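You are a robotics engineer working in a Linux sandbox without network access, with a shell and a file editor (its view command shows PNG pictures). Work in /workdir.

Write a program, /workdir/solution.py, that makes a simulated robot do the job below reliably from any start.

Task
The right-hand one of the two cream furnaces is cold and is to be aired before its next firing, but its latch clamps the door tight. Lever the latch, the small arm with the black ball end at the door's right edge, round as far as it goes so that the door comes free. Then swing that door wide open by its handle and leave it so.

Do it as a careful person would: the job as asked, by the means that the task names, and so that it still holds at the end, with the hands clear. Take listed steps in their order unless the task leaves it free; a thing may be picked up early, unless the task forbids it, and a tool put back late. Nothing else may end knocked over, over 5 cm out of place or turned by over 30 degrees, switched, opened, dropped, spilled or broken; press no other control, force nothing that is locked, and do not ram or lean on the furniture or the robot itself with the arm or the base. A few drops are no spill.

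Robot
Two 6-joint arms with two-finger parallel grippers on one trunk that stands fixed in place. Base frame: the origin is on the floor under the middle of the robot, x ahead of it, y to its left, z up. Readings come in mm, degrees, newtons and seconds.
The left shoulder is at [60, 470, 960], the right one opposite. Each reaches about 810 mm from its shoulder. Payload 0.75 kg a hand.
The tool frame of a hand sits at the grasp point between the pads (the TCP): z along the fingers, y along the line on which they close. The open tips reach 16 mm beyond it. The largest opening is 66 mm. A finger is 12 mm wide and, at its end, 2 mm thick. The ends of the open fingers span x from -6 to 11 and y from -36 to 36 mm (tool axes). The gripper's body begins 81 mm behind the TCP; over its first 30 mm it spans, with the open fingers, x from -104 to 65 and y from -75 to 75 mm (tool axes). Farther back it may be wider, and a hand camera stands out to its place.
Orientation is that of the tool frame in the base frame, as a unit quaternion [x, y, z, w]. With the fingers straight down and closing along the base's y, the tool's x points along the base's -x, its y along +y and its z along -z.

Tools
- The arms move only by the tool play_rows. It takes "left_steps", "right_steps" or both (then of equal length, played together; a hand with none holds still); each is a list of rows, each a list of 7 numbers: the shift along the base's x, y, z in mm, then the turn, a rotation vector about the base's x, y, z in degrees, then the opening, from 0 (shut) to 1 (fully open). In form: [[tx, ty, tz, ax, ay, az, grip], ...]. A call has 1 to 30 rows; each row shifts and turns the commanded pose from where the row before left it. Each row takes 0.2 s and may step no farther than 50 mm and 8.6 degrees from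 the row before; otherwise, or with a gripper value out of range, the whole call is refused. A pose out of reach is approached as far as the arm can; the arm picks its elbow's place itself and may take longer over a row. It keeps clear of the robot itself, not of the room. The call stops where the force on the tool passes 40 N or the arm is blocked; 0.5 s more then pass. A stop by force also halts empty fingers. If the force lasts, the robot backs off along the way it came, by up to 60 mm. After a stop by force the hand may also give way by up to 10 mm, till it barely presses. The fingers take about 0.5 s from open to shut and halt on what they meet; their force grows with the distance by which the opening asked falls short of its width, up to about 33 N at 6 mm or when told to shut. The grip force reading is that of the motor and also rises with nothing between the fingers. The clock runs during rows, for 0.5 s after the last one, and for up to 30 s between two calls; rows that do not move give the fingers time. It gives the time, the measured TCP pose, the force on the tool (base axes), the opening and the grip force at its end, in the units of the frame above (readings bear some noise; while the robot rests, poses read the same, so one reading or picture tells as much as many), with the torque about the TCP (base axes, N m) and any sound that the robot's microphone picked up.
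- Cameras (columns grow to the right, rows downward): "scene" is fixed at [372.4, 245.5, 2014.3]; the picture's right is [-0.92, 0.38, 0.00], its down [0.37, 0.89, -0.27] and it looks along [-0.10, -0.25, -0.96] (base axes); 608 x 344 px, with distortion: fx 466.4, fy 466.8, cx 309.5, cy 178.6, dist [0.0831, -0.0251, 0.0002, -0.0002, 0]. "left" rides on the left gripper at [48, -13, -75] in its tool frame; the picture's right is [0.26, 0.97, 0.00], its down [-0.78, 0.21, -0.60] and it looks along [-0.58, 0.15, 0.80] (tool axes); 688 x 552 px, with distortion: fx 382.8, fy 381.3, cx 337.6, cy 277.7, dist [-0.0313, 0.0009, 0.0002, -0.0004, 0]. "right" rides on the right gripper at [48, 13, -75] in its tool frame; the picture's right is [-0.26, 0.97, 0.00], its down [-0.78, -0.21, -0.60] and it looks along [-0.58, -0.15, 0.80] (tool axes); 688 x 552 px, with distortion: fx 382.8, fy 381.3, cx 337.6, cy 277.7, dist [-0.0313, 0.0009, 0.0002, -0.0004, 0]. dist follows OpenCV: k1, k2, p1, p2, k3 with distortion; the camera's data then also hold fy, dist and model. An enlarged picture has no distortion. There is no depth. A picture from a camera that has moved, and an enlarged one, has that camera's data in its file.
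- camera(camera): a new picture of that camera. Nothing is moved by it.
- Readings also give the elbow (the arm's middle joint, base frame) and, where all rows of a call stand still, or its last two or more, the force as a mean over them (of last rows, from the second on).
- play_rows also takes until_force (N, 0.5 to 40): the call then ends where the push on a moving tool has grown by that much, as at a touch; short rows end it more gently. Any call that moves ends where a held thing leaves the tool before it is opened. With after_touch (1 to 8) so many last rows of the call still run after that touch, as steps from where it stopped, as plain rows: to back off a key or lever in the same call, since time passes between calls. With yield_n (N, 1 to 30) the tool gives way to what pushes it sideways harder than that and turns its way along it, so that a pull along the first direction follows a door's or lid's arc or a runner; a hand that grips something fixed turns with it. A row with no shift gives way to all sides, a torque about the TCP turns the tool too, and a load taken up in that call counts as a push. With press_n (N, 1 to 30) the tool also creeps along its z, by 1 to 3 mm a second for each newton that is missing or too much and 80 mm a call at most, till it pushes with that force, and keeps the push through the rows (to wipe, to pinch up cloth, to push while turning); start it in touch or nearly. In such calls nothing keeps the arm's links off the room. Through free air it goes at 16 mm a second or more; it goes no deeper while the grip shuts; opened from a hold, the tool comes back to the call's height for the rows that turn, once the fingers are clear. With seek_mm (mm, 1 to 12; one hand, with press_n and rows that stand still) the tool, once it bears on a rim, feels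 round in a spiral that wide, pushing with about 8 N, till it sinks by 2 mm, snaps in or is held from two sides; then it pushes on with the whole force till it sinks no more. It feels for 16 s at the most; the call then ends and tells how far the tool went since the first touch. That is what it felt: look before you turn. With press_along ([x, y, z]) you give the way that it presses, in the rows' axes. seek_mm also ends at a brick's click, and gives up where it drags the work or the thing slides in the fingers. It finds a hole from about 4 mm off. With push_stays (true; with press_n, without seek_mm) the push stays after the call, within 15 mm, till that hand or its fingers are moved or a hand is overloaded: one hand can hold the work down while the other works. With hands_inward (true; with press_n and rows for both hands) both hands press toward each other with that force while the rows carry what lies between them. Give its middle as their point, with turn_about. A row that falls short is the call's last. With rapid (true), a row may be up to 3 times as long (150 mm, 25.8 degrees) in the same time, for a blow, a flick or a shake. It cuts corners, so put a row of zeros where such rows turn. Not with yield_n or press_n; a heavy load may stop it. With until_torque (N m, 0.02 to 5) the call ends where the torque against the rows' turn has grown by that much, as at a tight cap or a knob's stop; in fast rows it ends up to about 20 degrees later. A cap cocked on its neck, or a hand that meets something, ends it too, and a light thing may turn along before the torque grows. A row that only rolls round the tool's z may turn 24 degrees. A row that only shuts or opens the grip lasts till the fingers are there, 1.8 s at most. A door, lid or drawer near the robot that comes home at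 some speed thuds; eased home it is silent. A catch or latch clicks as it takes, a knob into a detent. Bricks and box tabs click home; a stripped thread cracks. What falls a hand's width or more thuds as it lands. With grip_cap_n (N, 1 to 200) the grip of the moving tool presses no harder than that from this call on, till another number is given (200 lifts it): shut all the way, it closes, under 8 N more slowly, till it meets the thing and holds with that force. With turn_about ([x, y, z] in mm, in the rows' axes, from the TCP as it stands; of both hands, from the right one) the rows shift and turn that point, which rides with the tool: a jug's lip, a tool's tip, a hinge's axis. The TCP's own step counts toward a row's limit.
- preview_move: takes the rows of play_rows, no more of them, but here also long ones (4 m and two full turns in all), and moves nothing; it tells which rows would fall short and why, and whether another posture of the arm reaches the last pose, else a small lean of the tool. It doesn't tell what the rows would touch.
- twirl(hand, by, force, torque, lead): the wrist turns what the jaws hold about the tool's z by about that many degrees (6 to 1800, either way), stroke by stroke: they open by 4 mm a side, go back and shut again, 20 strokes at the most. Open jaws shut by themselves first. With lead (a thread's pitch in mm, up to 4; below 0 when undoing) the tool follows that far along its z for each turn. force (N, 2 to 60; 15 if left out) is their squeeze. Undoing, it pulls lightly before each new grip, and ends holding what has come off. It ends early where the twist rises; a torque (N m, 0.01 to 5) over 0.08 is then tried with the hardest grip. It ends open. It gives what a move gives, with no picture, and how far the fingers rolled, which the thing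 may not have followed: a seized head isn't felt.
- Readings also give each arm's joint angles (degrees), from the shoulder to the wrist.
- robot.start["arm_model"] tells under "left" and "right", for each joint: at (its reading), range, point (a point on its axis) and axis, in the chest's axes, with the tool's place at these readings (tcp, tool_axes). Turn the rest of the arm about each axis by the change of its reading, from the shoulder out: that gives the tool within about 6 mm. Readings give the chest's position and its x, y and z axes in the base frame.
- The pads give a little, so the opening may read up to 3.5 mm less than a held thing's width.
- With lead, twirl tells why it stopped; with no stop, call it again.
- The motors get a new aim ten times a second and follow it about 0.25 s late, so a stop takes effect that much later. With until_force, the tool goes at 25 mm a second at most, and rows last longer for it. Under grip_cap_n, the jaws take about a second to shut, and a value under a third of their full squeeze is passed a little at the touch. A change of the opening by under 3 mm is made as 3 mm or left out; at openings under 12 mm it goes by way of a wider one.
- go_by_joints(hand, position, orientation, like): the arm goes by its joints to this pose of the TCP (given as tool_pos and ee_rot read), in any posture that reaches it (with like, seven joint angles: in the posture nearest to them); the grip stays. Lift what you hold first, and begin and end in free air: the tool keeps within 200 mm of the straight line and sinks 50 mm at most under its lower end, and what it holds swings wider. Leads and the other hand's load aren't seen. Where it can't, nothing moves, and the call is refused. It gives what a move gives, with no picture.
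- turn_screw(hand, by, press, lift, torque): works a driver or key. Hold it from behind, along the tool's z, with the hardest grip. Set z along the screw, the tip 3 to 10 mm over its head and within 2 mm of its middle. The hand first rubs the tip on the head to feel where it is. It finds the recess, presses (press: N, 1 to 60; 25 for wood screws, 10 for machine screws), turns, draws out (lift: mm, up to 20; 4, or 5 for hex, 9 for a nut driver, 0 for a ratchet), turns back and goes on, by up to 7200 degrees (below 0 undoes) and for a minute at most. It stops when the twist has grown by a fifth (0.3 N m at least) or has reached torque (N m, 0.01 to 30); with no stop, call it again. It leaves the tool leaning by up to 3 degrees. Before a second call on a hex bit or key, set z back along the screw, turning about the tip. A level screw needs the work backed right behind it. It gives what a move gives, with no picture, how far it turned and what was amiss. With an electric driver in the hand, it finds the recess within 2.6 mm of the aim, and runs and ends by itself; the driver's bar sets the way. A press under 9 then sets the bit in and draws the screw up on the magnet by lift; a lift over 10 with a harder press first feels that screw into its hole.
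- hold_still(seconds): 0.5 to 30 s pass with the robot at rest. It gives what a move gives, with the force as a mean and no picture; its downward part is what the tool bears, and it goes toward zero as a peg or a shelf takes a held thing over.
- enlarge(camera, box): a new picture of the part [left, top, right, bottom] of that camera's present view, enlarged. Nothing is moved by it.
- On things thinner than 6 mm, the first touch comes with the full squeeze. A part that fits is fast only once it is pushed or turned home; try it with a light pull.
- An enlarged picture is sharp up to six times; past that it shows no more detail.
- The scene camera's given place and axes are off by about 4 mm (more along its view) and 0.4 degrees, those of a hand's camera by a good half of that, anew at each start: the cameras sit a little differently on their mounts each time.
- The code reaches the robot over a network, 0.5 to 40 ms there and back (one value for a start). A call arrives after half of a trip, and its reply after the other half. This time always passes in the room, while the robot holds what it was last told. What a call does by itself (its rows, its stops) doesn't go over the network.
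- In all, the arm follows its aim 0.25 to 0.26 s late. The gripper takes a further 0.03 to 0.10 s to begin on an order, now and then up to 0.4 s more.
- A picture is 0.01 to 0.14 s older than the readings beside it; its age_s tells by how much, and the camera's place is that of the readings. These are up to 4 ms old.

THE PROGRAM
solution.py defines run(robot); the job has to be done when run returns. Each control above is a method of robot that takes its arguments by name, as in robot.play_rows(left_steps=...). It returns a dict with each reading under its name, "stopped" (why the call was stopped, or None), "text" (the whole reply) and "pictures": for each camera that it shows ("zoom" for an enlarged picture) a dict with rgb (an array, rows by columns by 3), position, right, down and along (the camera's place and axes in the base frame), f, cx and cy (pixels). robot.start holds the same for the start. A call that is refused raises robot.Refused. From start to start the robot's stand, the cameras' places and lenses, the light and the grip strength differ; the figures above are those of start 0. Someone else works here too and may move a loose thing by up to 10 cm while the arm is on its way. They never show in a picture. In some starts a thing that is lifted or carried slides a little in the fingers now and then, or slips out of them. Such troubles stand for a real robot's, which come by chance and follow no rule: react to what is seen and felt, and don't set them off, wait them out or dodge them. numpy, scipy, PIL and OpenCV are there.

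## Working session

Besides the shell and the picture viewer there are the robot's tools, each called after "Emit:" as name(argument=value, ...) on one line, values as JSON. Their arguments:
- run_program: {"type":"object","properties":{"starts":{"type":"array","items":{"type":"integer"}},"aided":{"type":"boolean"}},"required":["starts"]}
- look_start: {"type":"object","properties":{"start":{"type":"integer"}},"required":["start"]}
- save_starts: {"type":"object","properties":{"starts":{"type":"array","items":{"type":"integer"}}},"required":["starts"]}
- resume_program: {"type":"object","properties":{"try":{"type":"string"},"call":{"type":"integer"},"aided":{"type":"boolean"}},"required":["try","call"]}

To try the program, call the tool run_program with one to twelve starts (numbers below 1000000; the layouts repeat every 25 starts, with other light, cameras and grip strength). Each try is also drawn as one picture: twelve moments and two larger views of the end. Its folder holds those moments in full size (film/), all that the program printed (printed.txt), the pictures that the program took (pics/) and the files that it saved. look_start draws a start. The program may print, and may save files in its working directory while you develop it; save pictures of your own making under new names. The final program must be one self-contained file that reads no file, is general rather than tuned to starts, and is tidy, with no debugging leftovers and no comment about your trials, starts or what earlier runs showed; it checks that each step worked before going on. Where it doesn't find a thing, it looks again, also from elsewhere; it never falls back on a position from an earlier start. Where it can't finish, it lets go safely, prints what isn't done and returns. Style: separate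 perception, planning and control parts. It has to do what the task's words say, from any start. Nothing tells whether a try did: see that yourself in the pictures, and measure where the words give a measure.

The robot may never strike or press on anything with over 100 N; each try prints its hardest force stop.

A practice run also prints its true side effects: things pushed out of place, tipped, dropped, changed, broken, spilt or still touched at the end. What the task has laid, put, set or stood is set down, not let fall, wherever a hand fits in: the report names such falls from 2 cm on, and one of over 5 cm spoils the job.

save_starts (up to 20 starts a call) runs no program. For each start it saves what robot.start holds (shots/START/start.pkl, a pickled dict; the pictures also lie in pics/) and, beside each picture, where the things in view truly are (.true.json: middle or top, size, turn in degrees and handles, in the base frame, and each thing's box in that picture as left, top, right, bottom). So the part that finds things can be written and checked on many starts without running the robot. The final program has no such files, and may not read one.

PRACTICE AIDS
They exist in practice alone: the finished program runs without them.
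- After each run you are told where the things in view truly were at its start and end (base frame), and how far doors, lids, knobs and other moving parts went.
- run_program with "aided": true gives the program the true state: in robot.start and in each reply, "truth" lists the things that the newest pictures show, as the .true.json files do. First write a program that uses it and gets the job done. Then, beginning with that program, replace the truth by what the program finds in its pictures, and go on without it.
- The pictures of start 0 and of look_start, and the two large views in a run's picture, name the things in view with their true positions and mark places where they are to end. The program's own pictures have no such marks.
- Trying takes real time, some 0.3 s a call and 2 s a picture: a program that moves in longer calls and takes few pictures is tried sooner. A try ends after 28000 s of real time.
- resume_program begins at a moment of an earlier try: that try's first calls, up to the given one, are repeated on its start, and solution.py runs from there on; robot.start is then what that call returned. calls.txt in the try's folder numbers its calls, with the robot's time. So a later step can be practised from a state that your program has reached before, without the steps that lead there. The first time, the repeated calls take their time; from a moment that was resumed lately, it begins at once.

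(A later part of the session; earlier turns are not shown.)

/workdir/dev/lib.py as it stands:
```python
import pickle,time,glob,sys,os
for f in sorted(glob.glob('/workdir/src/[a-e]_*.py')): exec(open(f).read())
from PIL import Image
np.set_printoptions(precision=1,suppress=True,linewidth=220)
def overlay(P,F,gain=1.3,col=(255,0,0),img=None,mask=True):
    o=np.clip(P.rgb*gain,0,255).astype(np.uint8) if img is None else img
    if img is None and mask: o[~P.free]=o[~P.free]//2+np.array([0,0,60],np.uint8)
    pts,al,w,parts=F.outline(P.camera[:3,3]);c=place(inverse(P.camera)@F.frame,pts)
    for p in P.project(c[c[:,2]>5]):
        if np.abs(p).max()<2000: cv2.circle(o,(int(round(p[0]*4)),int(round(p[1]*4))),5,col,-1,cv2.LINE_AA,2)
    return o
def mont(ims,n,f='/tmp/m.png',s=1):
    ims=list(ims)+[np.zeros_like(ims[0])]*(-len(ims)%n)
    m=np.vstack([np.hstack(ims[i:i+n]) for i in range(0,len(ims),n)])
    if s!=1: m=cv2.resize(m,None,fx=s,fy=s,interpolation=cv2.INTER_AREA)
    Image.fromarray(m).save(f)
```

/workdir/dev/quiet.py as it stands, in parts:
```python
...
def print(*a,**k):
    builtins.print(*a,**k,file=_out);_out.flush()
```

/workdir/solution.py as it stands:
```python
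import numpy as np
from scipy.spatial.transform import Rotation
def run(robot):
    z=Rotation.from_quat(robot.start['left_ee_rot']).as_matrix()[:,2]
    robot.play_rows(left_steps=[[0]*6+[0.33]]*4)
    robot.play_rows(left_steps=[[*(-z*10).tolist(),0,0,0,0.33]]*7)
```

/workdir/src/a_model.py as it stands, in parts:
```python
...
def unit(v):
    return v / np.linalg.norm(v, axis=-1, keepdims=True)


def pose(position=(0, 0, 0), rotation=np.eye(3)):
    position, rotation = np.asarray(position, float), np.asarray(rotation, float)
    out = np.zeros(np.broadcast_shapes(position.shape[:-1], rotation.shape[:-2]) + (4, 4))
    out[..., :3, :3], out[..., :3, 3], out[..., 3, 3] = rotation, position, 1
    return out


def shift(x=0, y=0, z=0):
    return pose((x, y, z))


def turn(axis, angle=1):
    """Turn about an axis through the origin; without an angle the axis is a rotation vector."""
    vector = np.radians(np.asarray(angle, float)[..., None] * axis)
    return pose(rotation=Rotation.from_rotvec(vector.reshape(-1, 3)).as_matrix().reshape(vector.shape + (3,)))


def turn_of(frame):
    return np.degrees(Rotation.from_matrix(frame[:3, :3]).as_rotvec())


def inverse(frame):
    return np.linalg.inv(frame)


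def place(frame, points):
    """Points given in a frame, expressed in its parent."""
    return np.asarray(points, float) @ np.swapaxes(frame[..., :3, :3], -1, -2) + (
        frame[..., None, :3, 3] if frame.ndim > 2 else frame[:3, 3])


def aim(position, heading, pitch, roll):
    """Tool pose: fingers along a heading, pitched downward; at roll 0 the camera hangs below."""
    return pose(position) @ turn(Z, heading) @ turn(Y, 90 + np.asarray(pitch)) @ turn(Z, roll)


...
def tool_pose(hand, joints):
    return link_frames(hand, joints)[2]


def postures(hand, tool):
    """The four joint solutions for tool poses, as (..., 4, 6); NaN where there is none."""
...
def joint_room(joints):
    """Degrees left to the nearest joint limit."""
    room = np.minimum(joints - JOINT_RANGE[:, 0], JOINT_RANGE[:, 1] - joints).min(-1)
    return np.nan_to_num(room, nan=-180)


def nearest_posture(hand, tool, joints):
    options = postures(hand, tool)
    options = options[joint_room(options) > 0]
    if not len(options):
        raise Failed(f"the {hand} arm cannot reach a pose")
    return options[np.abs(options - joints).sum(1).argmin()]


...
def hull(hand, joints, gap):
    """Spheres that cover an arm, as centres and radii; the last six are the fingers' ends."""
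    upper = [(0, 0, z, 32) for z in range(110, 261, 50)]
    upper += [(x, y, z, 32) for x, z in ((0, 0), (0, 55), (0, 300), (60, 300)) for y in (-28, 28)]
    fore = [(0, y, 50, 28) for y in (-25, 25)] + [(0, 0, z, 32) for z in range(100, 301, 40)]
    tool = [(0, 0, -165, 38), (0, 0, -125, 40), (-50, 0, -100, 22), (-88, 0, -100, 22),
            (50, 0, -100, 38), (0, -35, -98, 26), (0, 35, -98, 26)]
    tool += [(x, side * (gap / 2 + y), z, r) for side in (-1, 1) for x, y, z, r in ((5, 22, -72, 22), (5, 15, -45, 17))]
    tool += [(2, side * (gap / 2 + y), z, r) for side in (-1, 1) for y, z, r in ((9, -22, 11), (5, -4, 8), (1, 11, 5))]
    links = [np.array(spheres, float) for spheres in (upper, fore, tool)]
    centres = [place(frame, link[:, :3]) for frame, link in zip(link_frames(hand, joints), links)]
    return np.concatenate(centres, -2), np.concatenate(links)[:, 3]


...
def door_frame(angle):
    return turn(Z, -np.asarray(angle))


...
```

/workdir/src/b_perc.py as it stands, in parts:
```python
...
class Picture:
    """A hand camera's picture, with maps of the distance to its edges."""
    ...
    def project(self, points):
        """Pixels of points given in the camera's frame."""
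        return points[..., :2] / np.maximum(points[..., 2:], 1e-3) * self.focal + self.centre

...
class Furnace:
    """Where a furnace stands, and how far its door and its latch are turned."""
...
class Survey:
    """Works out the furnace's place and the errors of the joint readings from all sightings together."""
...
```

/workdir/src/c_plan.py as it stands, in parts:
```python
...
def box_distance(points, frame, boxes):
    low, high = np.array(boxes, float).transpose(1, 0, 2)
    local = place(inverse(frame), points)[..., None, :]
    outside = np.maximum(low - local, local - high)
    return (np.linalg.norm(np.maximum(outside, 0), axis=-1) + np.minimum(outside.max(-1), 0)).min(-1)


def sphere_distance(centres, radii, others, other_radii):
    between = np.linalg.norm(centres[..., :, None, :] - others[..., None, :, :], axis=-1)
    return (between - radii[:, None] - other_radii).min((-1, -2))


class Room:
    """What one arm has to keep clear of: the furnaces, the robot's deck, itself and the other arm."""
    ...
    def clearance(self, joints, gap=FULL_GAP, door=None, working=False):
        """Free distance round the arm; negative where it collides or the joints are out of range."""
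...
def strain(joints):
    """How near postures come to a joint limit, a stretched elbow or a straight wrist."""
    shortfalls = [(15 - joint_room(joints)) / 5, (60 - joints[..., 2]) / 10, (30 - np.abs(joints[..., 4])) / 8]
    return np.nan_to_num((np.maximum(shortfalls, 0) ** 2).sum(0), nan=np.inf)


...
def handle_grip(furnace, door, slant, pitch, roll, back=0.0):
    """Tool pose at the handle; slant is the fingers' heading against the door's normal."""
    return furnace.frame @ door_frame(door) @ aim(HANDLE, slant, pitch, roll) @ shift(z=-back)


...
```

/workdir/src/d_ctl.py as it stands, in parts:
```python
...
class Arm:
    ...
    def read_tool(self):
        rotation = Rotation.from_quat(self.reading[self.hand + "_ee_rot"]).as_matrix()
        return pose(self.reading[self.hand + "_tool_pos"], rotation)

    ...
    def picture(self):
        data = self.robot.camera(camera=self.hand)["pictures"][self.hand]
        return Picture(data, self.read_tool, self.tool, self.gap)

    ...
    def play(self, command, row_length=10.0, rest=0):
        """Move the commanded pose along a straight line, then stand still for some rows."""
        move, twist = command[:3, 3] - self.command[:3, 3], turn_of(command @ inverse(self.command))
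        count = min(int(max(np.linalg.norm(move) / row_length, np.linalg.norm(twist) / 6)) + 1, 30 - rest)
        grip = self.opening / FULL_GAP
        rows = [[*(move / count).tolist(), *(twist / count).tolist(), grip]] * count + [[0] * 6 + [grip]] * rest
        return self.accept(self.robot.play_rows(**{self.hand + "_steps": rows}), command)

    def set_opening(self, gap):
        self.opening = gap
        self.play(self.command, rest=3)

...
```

```bash
cd /workdir && cat > dev/explore4.py <<'E'
exec(open('/workdir/dev/lib.py').read())
F=Furnace(shift(396,295,1066),28,120)
room=Room('left',F,REST)
sl=np.arange(-65,-24,5.)
for door in (85,92,98):
  leaf=F.frame@door_frame(door)
  for roll in (0,180):
    print('door',door,'roll',roll,'  (hand-door/finger-door/self/J5)',sl)
    for pitch in (10,20,25,30,35,40,45):
        out=[]
        for s in sl:
            q=postures('left',handle_grip(F,door,s,pitch,roll))[0]
            c,r=hull('left',q,10)
            dd=box_distance(c,leaf,DOOR_BOXES)-r
            out.append('%3.0f/%3.0f/%3.0f/%3.0f'%(dd[20:-10].min(),dd[-10:].min(),sphere_distance(c[20:],r[20:],c[:8],r[:8]),q[4]))
        print('  p',pitch,' | '.join(out))
E
python3 dev/explore4.py
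```

```text
door 85 roll 0   (hand-door/finger-door/self/J5) [-65. -60. -55. -50. -45. -40. -35. -30. -25.]
  p 10   7/  8/ 38/105 |  16/  9/ 29/105 |  25/  8/ 20/104 |  33/  8/ 12/105 |  41/  7/  2/105 |  49/  7/ -7/106 |  57/  7/-17/108 |  64/  7/-28/111 |  71/  7/-40/115
  p 20   5/  7/ 44/103 |  14/  9/ 38/102 |  22/  9/ 30/102 |  30/  8/ 22/103 |  38/  8/ 12/104 |  46/  8/  0/105 |  53/  8/-11/107 |  57/  8/-23/111 |  60/  8/-34/115
  p 25   4/  6/ 48/101 |  12/  9/ 42/101 |  20/  9/ 36/101 |  28/  9/ 26/101 |  36/  8/ 16/102 |  43/  8/  5/104 |  46/  8/ -7/106 |  48/  8/-17/109 |  50/  8/-27/113
  p 30   2/  5/ 52/ 99 |  10/ 10/ 46/ 99 |  18/  9/ 41/ 99 |  26/  9/ 31/100 |  32/  9/ 21/100 |  35/  9/ 10/101 |  37/  9/ -0/103 |  39/  9/-10/106 |  41/  9/-19/110
  p 35   0/  4/ 56/ 98 |   8/ 10/ 51/ 97 |  15/ 10/ 46/ 97 |  22/  9/ 36/ 97 |  24/  9/ 26/ 98 |  26/  9/ 17/ 99 |  28/  9/  7/100 |  29/  9/ -2/102 |  30/  9/-10/104
  p 40  -2/  2/ 60/ 96 |   5/  8/ 55/ 95 |  12/ 10/ 51/ 95 |  15/ 10/ 42/ 95 |  16/ 10/ 33/ 95 |  17/ 10/ 24/ 95 |  18/ 10/ 16/ 95 |  19/ 10/  8/ 96 |  20/ 10/  1/ 97
  p 45  -4/  1/ 64/ 93 |   2/  6/ 60/ 93 |   7/ 10/ 56/ 92 |   7/ 10/ 49/ 92 |   8/ 10/ 41/ 91 |   9/ 10/ 33/ 91 |   9/ 10/ 25/ 90 |   9/ 10/ 19/ 90 |  10/ 11/ 13/ 89
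door 85 roll 180   (hand-door/finger-door/self/J5) [-65. -60. -55. -50. -45. -40. -35. -30. -25.]
  p 10   7/  7/ 38/105 |  16/  8/ 29/105 |  25/  8/ 20/104 |  33/  7/ 12/105 |  41/  7/  2/105 |  49/  7/ -7/106 |  57/  6/-17/108 |  64/  6/-28/111 |  67/  6/-40/115
  p 20   5/  5/ 46/103 |  14/  8/ 38/102 |  22/  8/ 30/102 |  30/  7/ 22/103 |  38/  7/ 14/104 |  45/  7/  6/105 |  49/  7/ -2/107 |  53/  6/-10/111 |  56/  6/-19/115
  p 25   4/  4/ 50/101 |  12/  8/ 43/101 |  20/  8/ 36/101 |  28/  7/ 28/101 |  35/  7/ 21/102 |  39/  7/ 14/104 |  43/  7/  7/106 |  46/  7/ -6/109 |  49/  7/-20/113
  p 30   2/  3/ 55/ 99 |  10/  8/ 48/ 99 |  18/  8/ 42/ 99 |  26/  8/ 35/100 |  30/  7/ 29/100 |  33/  7/ 23/101 |  36/  7/ 10/103 |  39/  7/ -3/106 |  42/  7/-17/110
  p 35   0/  1/ 60/ 98 |   8/  7/ 54/ 97 |  15/  8/ 49/ 97 |  20/  8/ 43/ 97 |  24/  8/ 38/ 98 |  27/  7/ 27/ 99 |  30/  7/ 15/100 |  32/  7/  3/102 |  34/  7/-10/104
  p 40  -2/ -1/ 65/ 96 |   5/  5/ 60/ 95 |  12/  9/ 56/ 95 |  15/  8/ 51/ 95 |  17/  8/ 45/ 95 |  20/  8/ 33/ 95 |  22/  8/ 22/ 95 |  25/  8/ 11/ 96 |  26/  8/  0/ 97
  p 45  -4/ -2/ 69/ 93 |   2/  2/ 66/ 93 |   6/  7/ 63/ 92 |   9/  8/ 59/ 92 |  11/  8/ 51/ 91 |  13/  8/ 41/ 91 |  15/  8/ 31/ 90 |  17/  8/ 21/ 90 |  18/  8/ 12/ 89
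door 92 roll 0   (hand-door/finger-door/self/J5) [-65. -60. -55. -50. -45. -40. -35. -30. -25.]
  p 10   7/  8/ 21/111 |  16/  9/ 16/110 |  25/  8/ 11/110 |  33/  8/  4/111 |  41/  7/ -3/111 |  49/  7/-10/111 |  57/  7/-18/112 |  64/  7/-26/114 |  71/  7/-35/115
  p 20   5/  7/ 25/109 |  14/  9/ 20/109 |  22/  9/ 16/110 |  30/  8/ 11/110 |  38/  8/  4/111 |  46/  8/ -4/112 |  53/  8/-12/114 |  57/  8/-20/115 |  60/  8/-29/118
  p 25   4/  6/ 28/109 |  12/  9/ 23/109 |  20/  9/ 19/109 |  28/  9/ 15/110 |  36/  8/  8/111 |  43/  8/  1/112 |  46/  8/ -6/114 |  48/  8/-14/116 |  50/  8/-22/118
  p 30   2/  5/ 30/108 |  10/ 10/ 26/108 |  18/  9/ 22/108 |  26/  9/ 18/109 |  32/  9/ 13/110 |  35/  9/  7/111 |  37/  9/ -0/113 |  39/  9/ -7/115 |  41/  9/-14/118
  p 35   0/  4/ 32/106 |   8/ 10/ 28/107 |  15/ 10/ 25/107 |  22/  9/ 21/108 |  24/  9/ 18/109 |  26/  9/ 13/110 |  28/  9/  6/112 |  29/  9/ -0/114 |  30/  9/ -7/117
  p 40  -2/  2/ 35/105 |   5/  8/ 31/105 |  12/ 10/ 28/106 |  15/ 10/ 25/107 |  16/ 10/ 22/108 |  17/ 10/ 19/109 |  18/ 10/ 13/111 |  19/ 10/  7/113 |  20/ 10/  1/116
  p 45  -4/  1/ 38/103 |   2/  6/ 34/104 |   7/ 10/ 31/104 |   7/ 10/ 28/105 |   8/ 10/ 26/106 |   9/ 10/ 24/107 |   9/ 10/ 21/108 |   9/ 10/ 16/110 |  10/ 11/ 10/113
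door 92 roll 180   (hand-door/finger-door/self/J5) [-65. -60. -55. -50. -45. -40. -35. -30. -25.]
  p 10   7/  7/ 21/111 |  16/  8/ 16/110 |  25/  8/ 10/110 |  33/  7/  3/111 |  41/  7/ -5/111 |  49/  7/-13/111 |  57/  6/-21/112 |  64/  6/-30/114 |  67/  6/-40/115
  p 20   5/  5/ 27/109 |  14/  8/ 22/109 |  22/  8/ 16/110 |  30/  7/ 10/110 |  38/  7/  3/111 |  45/  7/ -4/112 |  49/  7/-12/114 |  53/  6/-19/115 |  56/  6/-26/118
  p 25   4/  4/ 30/109 |  12/  8/ 25/109 |  20/  8/ 20/109 |  28/  7/ 15/110 |  35/  7/  8/111 |  39/  7/  1/112 |  43/  7/ -5/114 |  46/  7/-12/116 |  49/  7/-18/118
  p 30   2/  3/ 33/108 |  10/  8/ 29/108 |  18/  8/ 24/108 |  26/  8/ 19/109 |  30/  7/ 14/110 |  33/  7/  8/111 |  36/  7/  2/113 |  39/  7/ -4/115 |  42/  7/-10/118
  p 35   0/  1/ 37/106 |   8/  7/ 33/107 |  15/  8/ 29/107 |  20/  8/ 24/108 |  24/  8/ 19/109 |  27/  7/ 14/110 |  30/  7/  9/112 |  32/  7/  3/114 |  34/  7/ -2/117
  p 40  -2/ -1/ 38/105 |   5/  5/ 36/105 |  12/  9/ 33/106 |  15/  8/ 29/107 |  17/  8/ 25/108 |  20/  8/ 21/109 |  22/  8/ 16/111 |  25/  8/ 11/113 |  26/  8/  6/116
  p 45  -4/ -2/ 40/103 |   2/  2/ 38/104 |   6/  7/ 37/104 |   9/  8/ 35/105 |  11/  8/ 32/106 |  13/  8/ 28/107 |  15/  8/ 24/108 |  17/  8/ 20/110 |  18/  8/ 16/113
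door 98 roll 0   (hand-door/finger-door/self/J5) [-65. -60. -55. -50. -45. -40. -35. -30. -25.]
  p 10   7/  8/  9/114 |  16/  9/  6/114 |  25/  8/  3/114 |  33/  8/ -1/114 |  41/  7/ -5/114 |  49/  7/ -9/114 |  57/  7/-14/114 |  64/  7/-19/114 |  71/  7/-23/115
  p 20   5/  7/  9/113 |  14/  9/  8/113 |  22/  9/  6/113 |  30/  8/  3/113 |  38/  8/ -1/114 |  46/  8/ -6/114 |  53/  8/-11/115 |  57/  8/-16/116 |  60/  8/-22/116
  p 25   4/  6/ 10/112 |  12/  9/  9/113 |  20/  9/  7/113 |  28/  9/  5/113 |  36/  8/  1/114 |  43/  8/ -4/114 |  46/  8/ -9/115 |  48/  8/-14/116 |  50/  8/-20/117
  p 30   2/  5/ 10/112 |  10/ 10/  9/112 |  18/  9/  8/112 |  26/  9/  7/113 |  32/  9/  3/113 |  35/  9/ -1/114 |  37/  9/ -6/115 |  39/  9/-12/116 |  41/  9/-18/117
  p 35   0/  4/ 11/111 |   8/ 10/  9/111 |  15/ 10/  9/112 |  22/  9/  8/112 |  24/  9/  6/113 |  26/  9/  2/114 |  28/  9/ -3/115 |  29/  9/ -9/116 |  30/  9/-15/117
  p 40  -2/  2/ 11/110 |   5/  8/ 10/110 |  12/ 10/  9/111 |  15/ 10/  8/111 |  16/ 10/  8/112 |  17/ 10/  5/113 |  18/ 10/  0/114 |  19/ 10/ -5/115 |  20/ 10/-11/117
  p 45  -4/  1/ 12/109 |   2/  6/ 11/109 |   7/ 10/ 10/110 |   7/ 10/  9/110 |   8/ 10/  9/111 |   9/ 10/  9/112 |   9/ 10/  5/113 |   9/ 10/ -0/115 |  10/ 11/ -6/116
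door 98 roll 180   (hand-door/finger-door/self/J5) [-65. -60. -55. -50. -45. -40. -35. -30. -25.]
  p 10   7/  7/  7/114 |  16/  8/  4/114 |  25/  8/  1/114 |  33/  7/ -4/114 |  41/  7/ -9/114 |  49/  7/-14/114 |  57/  6/-20/114 |  64/  6/-25/114 |  67/  6/-31/115
  p 20   5/  5/ 12/113 |  14/  8/  9/113 |  22/  8/  5/113 |  30/  7/  1/113 |  38/  7/ -3/114 |  45/  7/ -9/114 |  49/  7/-14/115 |  53/  6/-20/116 |  56/  6/-26/116
  p 25   4/  4/ 12/112 |  12/  8/ 11/113 |  20/  8/  7/113 |  28/  7/  3/113 |  35/  7/ -1/114 |  39/  7/ -6/114 |  43/  7/-11/115 |  46/  7/-16/116 |  49/  7/-22/117
  p 30   2/  3/ 12/112 |  10/  8/ 11/112 |  18/  8/ 10/112 |  26/  8/  6/113 |  30/  7/  2/113 |  33/  7/ -3/114 |  36/  7/ -7/115 |  39/  7/-13/116 |  42/  7/-18/117
  p 35   0/  1/ 13/111 |   8/  7/ 12/111 |  15/  8/ 11/112 |  20/  8/  9/112 |  24/  8/  5/113 |  27/  7/  1/114 |  30/  7/ -4/115 |  32/  7/ -9/116 |  34/  7/-15/117
  p 40  -2/ -1/ 13/110 |   5/  5/ 12/110 |  12/  9/ 11/111 |  15/  8/ 11/111 |  17/  8/  9/112 |  20/  8/  4/113 |  22/  8/ -0/114 |  25/  8/ -5/115 |  26/  8/-11/117
  p 45  -4/ -2/ 13/109 |   2/  2/ 13/109 |   6/  7/ 12/110 |   9/  8/ 11/110 |  11/  8/ 11/111 |  13/  8/  9/112 |  15/  8/  4/113 |  17/  8/ -0/115 |  18/  8/ -6/116
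```

```bash
cd /workdir && cat src/[a-d]_*.py > solution.py && cat >> solution.py <<'E'

import pickle
def run(robot):
    S=Survey();L,R=Arm(robot,'left',S),Arm(robot,'right',S)
    mount=R.picture().mount
    def look(target,eye,name):
        z=unit(np.array(target,float)-eye);best=None
        for roll in range(0,360,30):
            x=unit(np.cross(z,Z));cam=pose(eye,np.array([x,np.cross(z,x),z]).T)@turn(Z,roll)
            for q in postures('right',cam@inverse(mount)):
                if joint_room(q)>5:
                    if Room('right',None,L.joints).clearance(q[None])[0]<-150: continue
                    c=strain(q)+np.abs(q-R.joints).sum()/100
                    if best is None or c<best[0]: best=(c,q)
        R.go(best[1]);P=R.picture();P.grey=None
        pickle.dump((P.__dict__,L.joints,L.gap),open(name+'.pkl','wb'))
    L.set_opening(6)
    q=nearest_posture('left',aim((250,300,1100),0,90,180),L.joints);L.go(q)
    look((250,300,1190),np.array([250,20,1190.]),'h0')
    q[5]+=90;L.go(q)
    look((250,300,1190),np.array([250,20,1190.]),'h1')
    L.go(np.array([0,-40,100,0,60,0.]))
    look((60,470,980),np.array([60,170,1010.]),'s0')
    L.go(np.array([-90,-40,100,0,20,0.])*[0.5,1,1,1,1,1]);L.go(np.array([-90,-40,80,0,20,0.]))
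    look((60,470,980),np.array([60,170,1010.]),'s1')
    L.go(np.array([0,-40,100,0,60,0.]))
    for q in ([-10,-40,140,20,113,-140],):
        L.go(np.array(q,float))
    F=Furnace(shift(396,295,1066))
    for door,s,p in ((92,-50,35),(98,-50,35),(100,-50,35),(102,-50,35),(104,-50,35)):
        T=handle_grip(F,door,s,p,0);ok=L.play(T,6);print(door,ok,L.read_tool[:3,3]-T[:3,3],L.reading['left_contact_force'],[l for l in L.reading['text'].split('\n') if 'short' in l or 'clear' in l])
        if door==98: look((100,440,1020),np.array([60,150,1030.]),'e0')
E
```

```text
(no output)
```

Emit:
run_program(starts=[3])

```text
start 3: the program crashed; ended at 19 s after 18 calls; force stops 0; side effects: furnace2 latch was not taken as far as it goes; furnace2 door was not taken as far as it goes; picture: runs/017_start3/film.png
truly, at the start (base frame, mm): right furnace latch middle [552.0, -131.0, 1066.0], turned to -0.0 degrees (shut 0.0, open 120.0); right furnace door middle [596.0, 58.0, 1073.0], turned to 0.0 degrees (shut 0.0, open 110.0); left furnace latch middle [552.0, 403.0, 1066.0], turned to -0.0 degrees (shut 0.0, open 120.0); left furnace door middle [596.0, 592.0, 1073.0], turned to 0.0 degrees (shut 0.0, open 110.0); left furnace controller heat dial middle [674.0, 549.0, 1366.0], turned to 0.0 degrees (shut 0.0, open 120.0); left furnace controller power switch middle [683.0, 449.0, 1367.0], turned to 24.0 degrees (shut 0.0, open 24.0)
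truly, at the end (base frame, mm): right furnace latch middle [552.0, -131.0, 1066.0], turned to -0.0 degrees (shut 0.0, open 120.0); right furnace door middle [596.0, 58.0, 1073.0], turned to 0.0 degrees (shut 0.0, open 110.0); left furnace latch middle [552.0, 403.0, 1066.0], turned to -0.0 degrees (shut 0.0, open 120.0); left furnace door middle [596.0, 592.0, 1073.0], turned to 0.0 degrees (shut 0.0, open 110.0); left furnace controller power switch middle [683.0, 449.0, 1367.0], turned to 24.0 degrees (shut 0.0, open 24.0); left furnace controller heat dial middle [674.0, 549.0, 1366.0], turned to 0.0 degrees (shut 0.0, open 120.0)
truly, parts that move: right furnace latch turns from 0 (shut) to 120 (open) degrees: -0 at the start, -0 to -0 on the way, -0 at the end; right furnace door turns from 0 (shut) to 110 (open) degrees: 0 at the start, 0 to 0 on the way, 0 at the end; left furnace latch turns from 0 (shut) to 120 (open) degrees: -0 at the start, -0 to -0 on the way, -0 at the end; left furnace door turns from 0 (shut) to 110 (open) degrees: 0 at the start, 0 to 0 on the way, 0 at the end; left furnace controller heat dial turns from 0 (shut) to 120 (open) degrees: 0 at the start, 0 to 0 on the way, 0 at the end; left furnace controller power switch turns from 0 (shut) to 24 (open) degrees: 24 at the start, 24 to 24 on the way, 24 at the end; right furnace controller stop key slides from 0 (shut) to 3 (open) mm: -0 at the start, -0 to -0 on the way, -0 at the end; right furnace controller start key slides from 0 (shut) to 3 (open) mm: -0 at the start, -0 to -0 on the way, -0 at the end
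Traceback (most recent call last):
  File "solution.py", line 715, in go
    reading = self.robot.go_by_joints(
Refused: it found no way there; nothing moved

During handling of the above exception, another exception occurred:

Traceback (most recent call last):
  File "solution.py", line 842, in run
    look((60,470,980),np.array([60,170,1010.]),'s0')
    ~~~~^^^^^^^^^^^^^^^^^^^^^^^^^^^^^^^^^^^^^^^^^^^^
  File "solution.py", line 834, in look
    R.go(best[1]);P=R.picture();P.grey=None
    ~~~~^^^^^^^^^
  File "solution.py", line 719, in go
    raise Failed(f"the {self.hand} arm refused a move: {refusal}")
<run_path>.Failed: the right arm refused a move: it found no way there; nothing moved
```

```bash
cd /workdir && cat > dev/showhull.py <<'E'
exec(open('/workdir/dev/lib.py').read())
ims=[]
for f in sys.argv[1:]:
    d,q,gap=pickle.load(open(f,'rb'));P=Picture.__new__(Picture);P.__dict__=d
    o=(255*(P.rgb/255.)**0.55).astype(np.uint8)
    c,r=hull('left',q,gap);c=place(inverse(P.camera),c)
    for p,cc,rr in zip(P.project(c),c,r):
        if cc[2]>30: cv2.circle(o,tuple(p.round().astype(int).tolist()),int(rr/cc[2]*P.focal[0]),(255,0,0),1,cv2.LINE_AA)
    ims.append(o)
mont(ims,2)
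E
python3 dev/showhull.py runs/017_start3/h0.pkl runs/017_start3/h1.pkl
```

```text
(no output)
```

View /tmp/m.png

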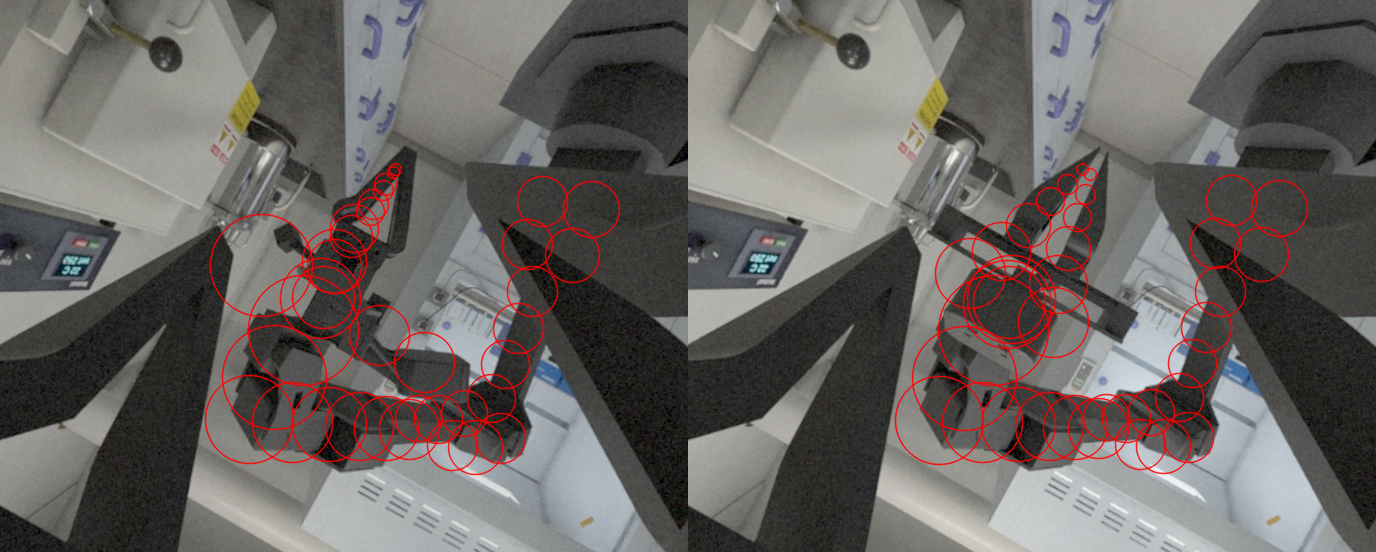

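```bash
cd /workdir && cat > dev/rect.py <<'E'
exec(open('/workdir/dev/lib.py').read())
ims=[]
for f,ax in (('h0',0),('h1',1)):
    d,q,gap=pickle.load(open('runs/017_start3/%s.pkl'%f,'rb'));P=Picture.__new__(Picture);P.__dict__=d
    o=(255*(P.rgb/255.)**0.5).astype(np.uint8);T=tool_pose('left',q)
    print(place(inverse(T),P.camera[:3,3]))
    s=2.4;u,v=np.meshgrid(np.arange(-160,130,1/s),np.arange(-240,50,1/s));p=np.zeros(u.shape+(3,));p[...,ax]=u;p[...,2]=v
    px=P.project(place(inverse(P.camera)@T,p)).astype(np.float32);r=cv2.remap(o,px[...,0],px[...,1],cv2.INTER_CUBIC)
    for k in range(-240,130,20):
        x=int((k+160)*s);y=int((k+240)*s)
        r[:,x:x+1]=r[:,x:x+1]*0.6+np.array([0,100,0]) if x>=0 else r[:,x:x+1];r[y:y+1]=r[y:y+1]*0.6+np.array([0,100,0])
        cv2.putText(r,str(k),(x,12),0,.35,(255,255,0));cv2.putText(r,str(k),(0,y),0,.35,(255,255,0))
    ims.append(r)
mont(ims,2)
E
python3 dev/rect.py
```

```text
[ -6.7 279.8 -91.2]
[-279.1   -0.7  -91.9]
```

View /tmp/m.png

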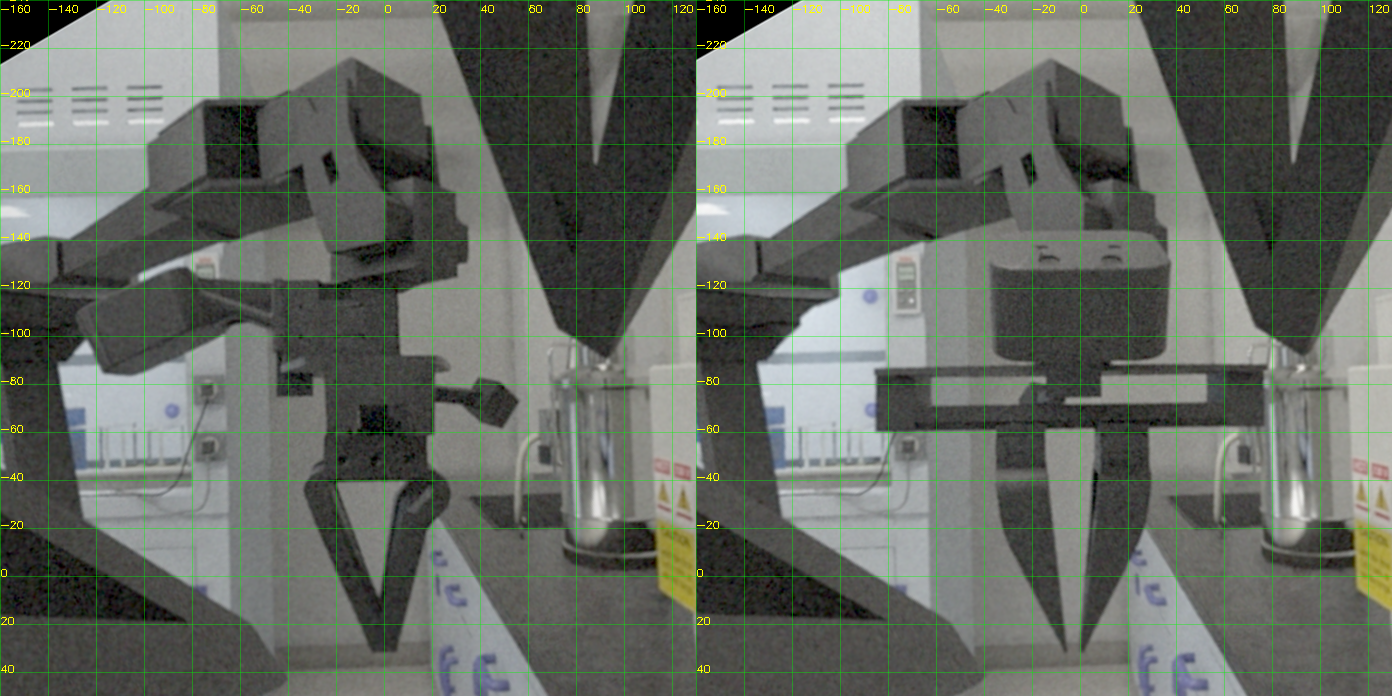

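```bash
cd /workdir && python3 - <<'E'
import re
s=open('src/a_model.py').read()
a=s.index('    tool = [(0, 0, -165, 38)');b=s.index('    links = [np.array(spheres')
s=s[:a]+'''    tool = [(0, 0, -170, 36), (-8, 0, -125, 36), (-58, 0, -126, 20), (-100, 0, -121, 30), (46, 0, -86, 22)]
    tool += [(0, side * y, -93, r) for side in (-1, 1) for y, r in ((28, 24), (61, 19))]
    fingers = ((-12, 11, -55, 19), (12, 11, -55, 19), (0, 9, -26, 15), (0, 4, -5, 9), (0, 1, 11, 5))
    tool += [(x, side * (gap / 2 + y), z, r) for x, y, z, r in fingers for side in (-1, 1)]
'''+s[b:]
open('src/a_model.py','w').write(s)
E
cat src/[a-d]_*.py > solution.py && cat >> solution.py <<'E'

import pickle
def run(robot):
    S=Survey();L,R=Arm(robot,'left',S),Arm(robot,'right',S)
    def look(name):
        P=R.picture();P.grey=None
        pickle.dump((P.__dict__,L.joints,L.gap),open(name+'.pkl','wb'))
        d=robot.enlarge(camera='scene',box=box)['pictures']['zoom']
        pickle.dump((d,L.joints,L.gap),open(name+'_z.pkl','wb'))
    d=robot.start['pictures']['scene'];c=np.array([d['right'],d['down'],d['along']])@(np.array([70,450,960])-d['position'])
    u,v=c[:2]/c[2]*d['f']+(d['cx'],d['cy']);box=[int(u-80),int(v-55),int(u+80),int(v+55)];print(box)
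    L.set_opening(6)
    L.go(np.array([0,-40,100,0,60,0.]))
    R.go(nearest_posture('right',aim((70,170,1060),90,-15,180),R.joints))
    look('s0')
    L.go(np.array([-90,-40,80,0,20,0.]))
    look('s1')
    L.go(np.array([0,-40,100,0,60,0.]))
    L.go(np.array([-10,-40,140,20,113,-140.]))
    F=Furnace(shift(396,295,1066))
    for door,s,p in ((92,-42,40),(96,-42,40),(98,-42,40),(100,-42,40),(102,-42,40),(104,-42,40)):
        T=handle_grip(F,door,s,p,0);ok=L.play(T,6);print(door,ok,L.read_tool[:3,3]-T[:3,3],L.reading['left_contact_force'],[l for l in L.reading['text'].split('\n') if 'short' in l or 'clear' in l])
        if door==98: look('e0')
E
```

```text
(no output)
```

Emit:
run_program(starts=[3], aided=true)

```text
start 3: the program crashed; ended at 4 s after 3 calls; force stops 0; side effects: furnace2 latch was not taken as far as it goes; furnace2 door was not taken as far as it goes; picture: runs/018_start3/film.png
truly, at the start (base frame, mm): right furnace latch middle [552.0, -131.0, 1066.0], turned to -0.0 degrees (shut 0.0, open 120.0); right furnace door middle [596.0, 58.0, 1073.0], turned to 0.0 degrees (shut 0.0, open 110.0); left furnace latch middle [552.0, 403.0, 1066.0], turned to -0.0 degrees (shut 0.0, open 120.0); left furnace door middle [596.0, 592.0, 1073.0], turned to 0.0 degrees (shut 0.0, open 110.0); left furnace controller heat dial middle [674.0, 549.0, 1366.0], turned to 0.0 degrees (shut 0.0, open 120.0); left furnace controller power switch middle [683.0, 449.0, 1367.0], turned to 24.0 degrees (shut 0.0, open 24.0)
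truly, at the end (base frame, mm): right furnace latch middle [552.0, -131.0, 1066.0], turned to -0.0 degrees (shut 0.0, open 120.0); right furnace door middle [596.0, 58.0, 1073.0], turned to 0.0 degrees (shut 0.0, open 110.0); left furnace latch middle [552.0, 403.0, 1066.0], turned to -0.0 degrees (shut 0.0, open 120.0); left furnace door middle [596.0, 592.0, 1073.0], turned to 0.0 degrees (shut 0.0, open 110.0); left furnace controller heat dial middle [674.0, 549.0, 1366.0], turned to 0.0 degrees (shut 0.0, open 120.0); left furnace controller power switch middle [683.0, 449.0, 1367.0], turned to 24.0 degrees (shut 0.0, open 24.0)
truly, parts that move: right furnace latch turns from 0 (shut) to 120 (open) degrees: -0 at the start, -0 to -0 on the way, -0 at the end; right furnace door turns from 0 (shut) to 110 (open) degrees: 0 at the start, 0 to 0 on the way, 0 at the end; left furnace latch turns from 0 (shut) to 120 (open) degrees: -0 at the start, -0 to -0 on the way, -0 at the end; left furnace door turns from 0 (shut) to 110 (open) degrees: 0 at the start, 0 to 0 on the way, 0 at the end; left furnace controller heat dial turns from 0 (shut) to 120 (open) degrees: 0 at the start, 0 to 0 on the way, 0 at the end; left furnace controller power switch turns from 0 (shut) to 24 (open) degrees: 24 at the start, 24 to 24 on the way, 24 at the end
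[44, 239, 204, 349]
Traceback (most recent call last):
  File "solution.py", line 833, in run
    R.go(nearest_posture('right',aim((70,170,1060),90,-15,180),R.joints))
         ~~~~~~~~~~~~~~~^^^^^^^^^^^^^^^^^^^^^^^^^^^^^^^^^^^^^^^^^^^^^^^^
  File "solution.py", line 120, in nearest_posture
    raise Failed(f"the {hand} arm cannot reach a pose")
<run_path>.Failed: the right arm cannot reach a pose
```

```bash
cd /workdir && python3 - <<'E'
exec(open('dev/lib.py').read())
for a in (((70,150,1060),90,-15,-90),((70,170,1060),90,10,180),((70,170,1060),90,0,170),((70,170,1060),100,5,150),((70,170,1000),110,0,90),((70,170,1000),70,0,-90)):
    q=postures('right',aim(*a));print(a,q[:2],joint_room(q))
E
```

```text
((70, 150, 1060), 90, -15, -90) [[ 88.7  28.1 100.8 178.4  53.9  91.3]
 [ 88.7  28.1 100.8  -1.6 -53.9 -88.7]] [ -3.4  41.9 -35.  -35. ]
((70, 170, 1060), 90, 10, 180) [[  88.7   22.2   91.4  174.6   13.7    5. ]
 [  88.7   22.2   91.4   -5.4  -13.7 -175. ]] [  0.4  -0.  -20.  -20. ]
((70, 170, 1060), 90, 0, 170) [[ 88.7  24.7  94.8 177.4  29.5  -7.7]
 [ 88.7  24.7  94.8  -2.6 -29.5 172.3]] [ -2.4   2.7 -25.7 -25.7]
((70, 170, 1060), 100, 5, 150) [[  84.3   24.1   92.   141.9   25.9    3.8]
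 [  84.3   24.1   92.   -38.1  -25.9 -176.2]] [ 33.1  -1.2 -22.4 -22.4]
((70, 170, 1000), 110, 0, 90) [[ 80.2  33.8  92.2 135.7  45.4 -55.6]
 [ 80.2  33.8  92.2 -44.3 -45.4 124.4]] [ 36.2  36.2 -32.3 -32.3]
((70, 170, 1000), 70, 0, -90) [[  97.3   33.3   93.1 -138.9   44.3   58.1]
 [  97.3   33.3   93.1   41.1  -44.3 -121.9]] [ 36.1  36.7 -32.7 -32.7]
```

```bash
cd /workdir && sed -i "s/R.go(nearest_posture('right',aim((70,170,1060),90,-15,180),R.joints))/R.go(np.array([88,10,95,0,0,0.]));R.go(np.array([88,24,96,-3,-35,168.]))/; s/print(box)/box[3]=min(box[3],343)/" solution.py && tail -22 solution.py | head -12
```

```text
import pickle
def run(robot):
    S=Survey();L,R=Arm(robot,'left',S),Arm(robot,'right',S)
    def look(name):
        P=R.picture();P.grey=None
        pickle.dump((P.__dict__,L.joints,L.gap),open(name+'.pkl','wb'))
        d=robot.enlarge(camera='scene',box=box)['pictures']['zoom']
        pickle.dump((d,L.joints,L.gap),open(name+'_z.pkl','wb'))
    d=robot.start['pictures']['scene'];c=np.array([d['right'],d['down'],d['along']])@(np.array([70,450,960])-d['position'])
    u,v=c[:2]/c[2]*d['f']+(d['cx'],d['cy']);box=[int(u-80),int(v-55),int(u+80),int(v+55)];box[3]=min(box[3],343)
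    L.set_opening(6)
    L.go(np.array([0,-40,100,0,60,0.]))
```

Emit:
run_program(starts=[3], aided=true)

```text
start 3: the program ran to its end; ended at 34 s after 31 calls; force stops 0; side effects: furnace2 latch was not taken as far as it goes; furnace2 door was not taken as far as it goes; picture: runs/019_start3/film.png
truly, at the start (base frame, mm): right furnace latch middle [552.0, -131.0, 1066.0], turned to -0.0 degrees (shut 0.0, open 120.0); right furnace door middle [596.0, 58.0, 1073.0], turned to 0.0 degrees (shut 0.0, open 110.0); left furnace latch middle [552.0, 403.0, 1066.0], turned to -0.0 degrees (shut 0.0, open 120.0); left furnace door middle [596.0, 592.0, 1073.0], turned to 0.0 degrees (shut 0.0, open 110.0); left furnace controller heat dial middle [674.0, 549.0, 1366.0], turned to 0.0 degrees (shut 0.0, open 120.0); left furnace controller power switch middle [683.0, 449.0, 1367.0], turned to 24.0 degrees (shut 0.0, open 24.0)
truly, at the end (base frame, mm): right furnace latch middle [552.0, -131.0, 1066.0], turned to -0.0 degrees (shut 0.0, open 120.0); right furnace door middle [596.0, 58.0, 1073.0], turned to 0.0 degrees (shut 0.0, open 110.0)
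truly, parts that move: right furnace latch turns from 0 (shut) to 120 (open) degrees: -0 at the start, -0 to -0 on the way, -0 at the end; right furnace door turns from 0 (shut) to 110 (open) degrees: 0 at the start, 0 to 0 on the way, 0 at the end; left furnace latch turns from 0 (shut) to 120 (open) degrees: -0 at the start, -0 to -0 on the way, -0 at the end; left furnace door turns from 0 (shut) to 110 (open) degrees: 0 at the start, 0 to 0 on the way, 0 at the end; left furnace controller heat dial turns from 0 (shut) to 120 (open) degrees: 0 at the start, 0 to 0 on the way, 0 at the end; left furnace controller power switch turns from 0 (shut) to 24 (open) degrees: 24 at the start, 24 to 24 on the way, 24 at the end; right furnace controller stop key slides from 0 (shut) to 3 (open) mm: -0 at the start, -0 to -0 on the way, -0 at the end; right furnace controller start key slides from 0 (shut) to 3 (open) mm: -0 at the start, -0 to -0 on the way, -0 at the end
92 True [0.81135423 1.64156395 0.6       ] [8.4, 5.3, 5.2] []
96 True [ -4.17970207 -16.12121754  -0.9       ] [-2.9, -3.8, 1.4] ["left hand out of reach, approached as far as the arm can: row 2 (row 2: the arm would meet the robot's body; short by 5.0 mm and 1.0 degrees)"]
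98 True [ -7.67554442 -26.19746453  -0.5       ] [-4.8, -3.0, 1.7] ["left hand out of reach, approached as far as the arm can: row 1 (row 1: the arm would meet the robot's body; short by 6.0 mm and 1.0 degrees)"]
100 True [-11.26640433 -37.45175818  -0.5       ] [-6.1, 0.1, 3.4] ["left hand out of reach, approached as far as the arm can: row 1 (row 1: the arm would meet the robot's body; short by 6.0 mm and 1.0 degrees)"]
102 True [-15.34778506 -48.57038686  -0.5       ] [-6.2, 0.8, 4.1] ["left hand out of reach, approached as far as the arm can: row 1 (row 1: the arm would meet the robot's body; short by 6.0 mm and 1.0 degrees)"]
104 True [-19.81471406 -59.53980424  -0.5       ] [-6.8, 0.3, 2.8] ["left hand out of reach, approached as far as the arm can: row 1 (row 1: the arm would meet the robot's body; short by 6.0 mm and 1.0 degrees)"]
```

```bash
cd /workdir && cat > dev/showhull2.py <<'E'
exec(open('/workdir/dev/lib.py').read())
ims=[]
for n in ('s0','s1','e0'):
    d,q,gap=pickle.load(open('runs/019_start3/%s.pkl'%n,'rb'));P=Picture.__new__(Picture);P.__dict__=d
    o=(255*(P.rgb/255.)**0.5).astype(np.uint8)
    c,r=hull('left',q,gap);cc=place(inverse(P.camera),c)
    for p,k,rr in list(zip(P.project(cc),cc,r))[:12]:
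        if k[2]>30: cv2.circle(o,tuple(p.round().astype(int).tolist()),int(rr/k[2]*P.focal[0]),(255,0,0),1,cv2.LINE_AA)
    ims.append(cv2.resize(o,(600,480)))
for n in ('s0','s1','e0'):
    d,q,gap=pickle.load(open('runs/019_start3/%s_z.pkl'%n,'rb'));o=(255*(d['rgb']/255.)**0.45).astype(np.uint8).copy()
    c,r=hull('left',q,gap);cc=(c-d['position'])@np.array([d['right'],d['down'],d['along']]).T
    for k,rr in list(zip(cc,r))[4:8]:
        p=k[:2]/k[2]*d['f']+(d['cx'],d['cy']);cv2.circle(o,tuple(p.round().astype(int).tolist()),int(rr/k[2]*d['f']),(255,0,0),1,cv2.LINE_AA)
    ims.append(cv2.resize(o,(600,480)))
mont(ims,3)
E
python3 dev/showhull2.py
```

```text
(no output)
```

View /tmp/m.png

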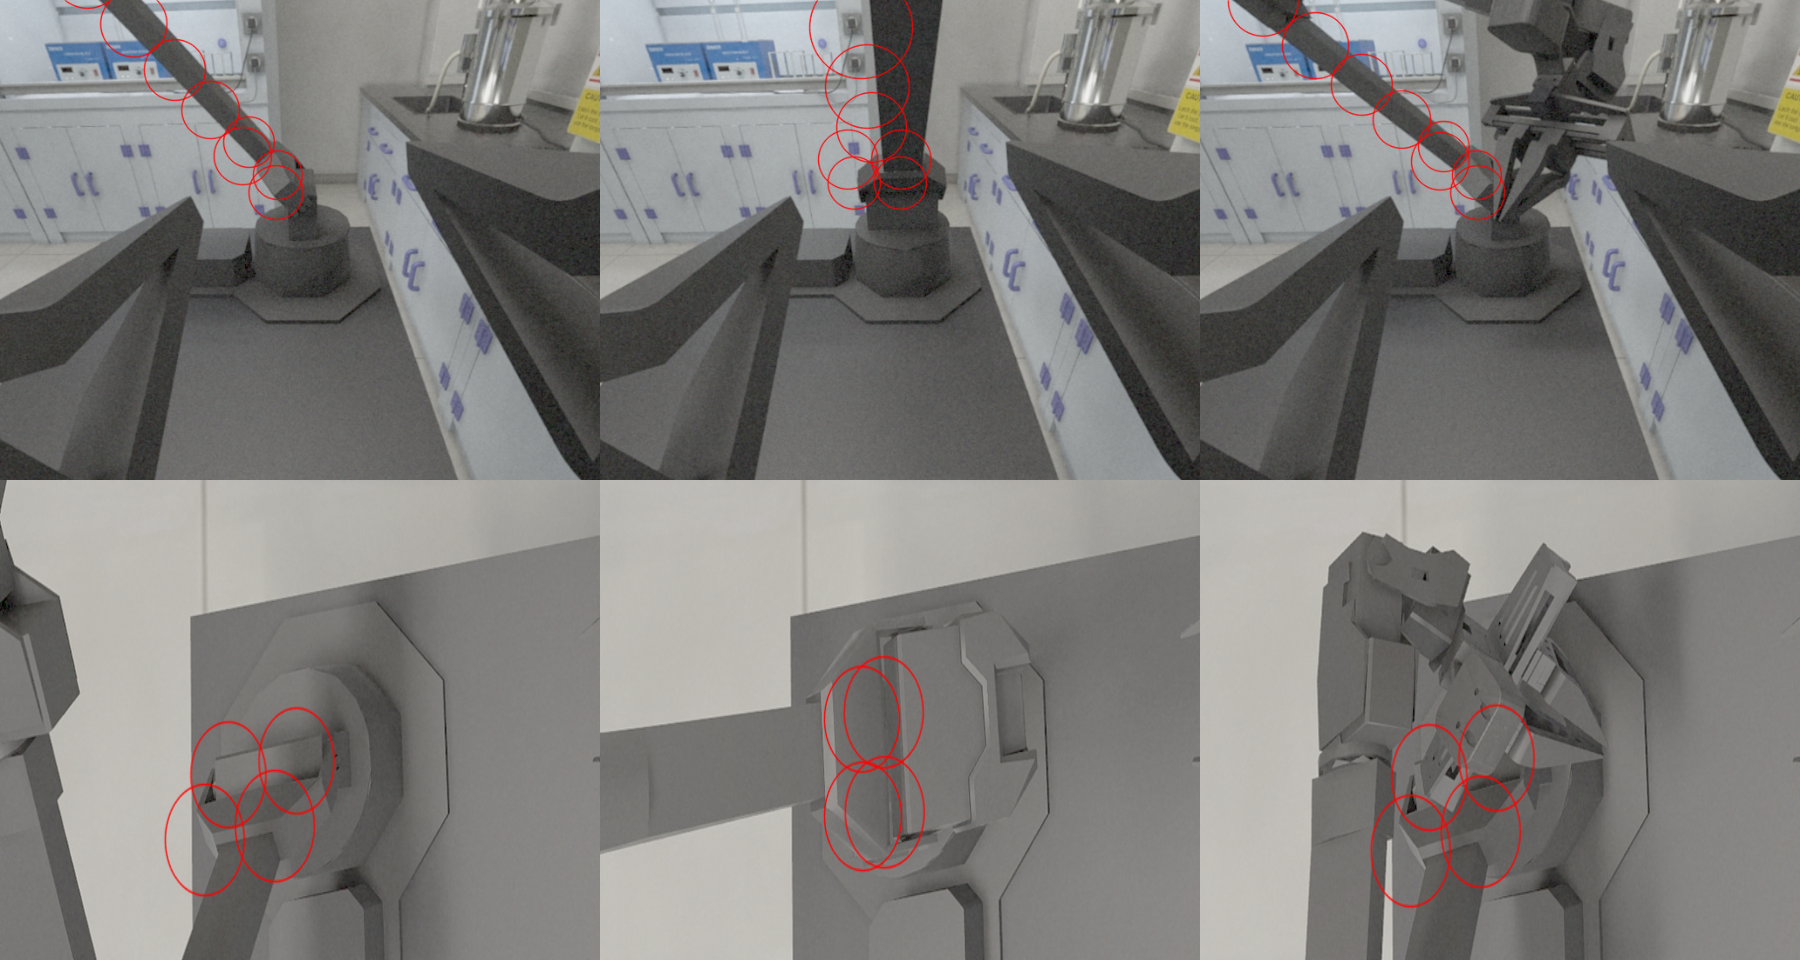

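```bash
cd /workdir && cat src/[a-d]_*.py > solution.py && cat >> solution.py <<'E'

import pickle,re
def run(robot):
    S=Survey();L,R=Arm(robot,'left',S),Arm(robot,'right',S)
    F=Furnace(shift(396,295,1066));res=[]
    L.set_opening(6)
    def row(a,b): return [*(b[:3,3]-a[:3,3]).tolist(),*turn_of(b@inverse(a)).tolist(),0.09]
    def scan(roll,slants,pitches):
        for s in slants:
            for p in pitches:
                doors=np.arange(80,108,1.)
                Ts=[L.command,shift(0,-60,60)@handle_grip(F,80,s,p,roll)]+[handle_grip(F,d,s,p,roll) for d in doors]
                try: t=robot.preview_move(left_steps=[row(a,b) for a,b in zip(Ts,Ts[1:])])['text']
                except robot.Refused as e: t='REFUSED '+str(e)
                res.append((roll,s,p,L.joints,t))
    L.go(np.array([0,-40,100,0,60,0.]))
    L.go(np.array([10,-30,135,40,100,-130.]))
    scan(0,(-70,-60,-50,-40,-30),(-10,0,10,20,30,40,50,60))
    L.go(np.array([10,-30,135,40,100,50.]))
    scan(180,(-60,-50,-40,-30),(0,20,30,40,50,60))
    L.go(np.array([0,-40,100,0,60,0.]))
    L.go(np.array([140,-20,130,-45,90,130.]))
    scan(0,(50,60,70,80,90),(-10,0,10,20,30,40,50,60))
    pickle.dump(res,open('res.pkl','wb'))
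    print(res[12][-1])
E
```

```text
(no output)
```

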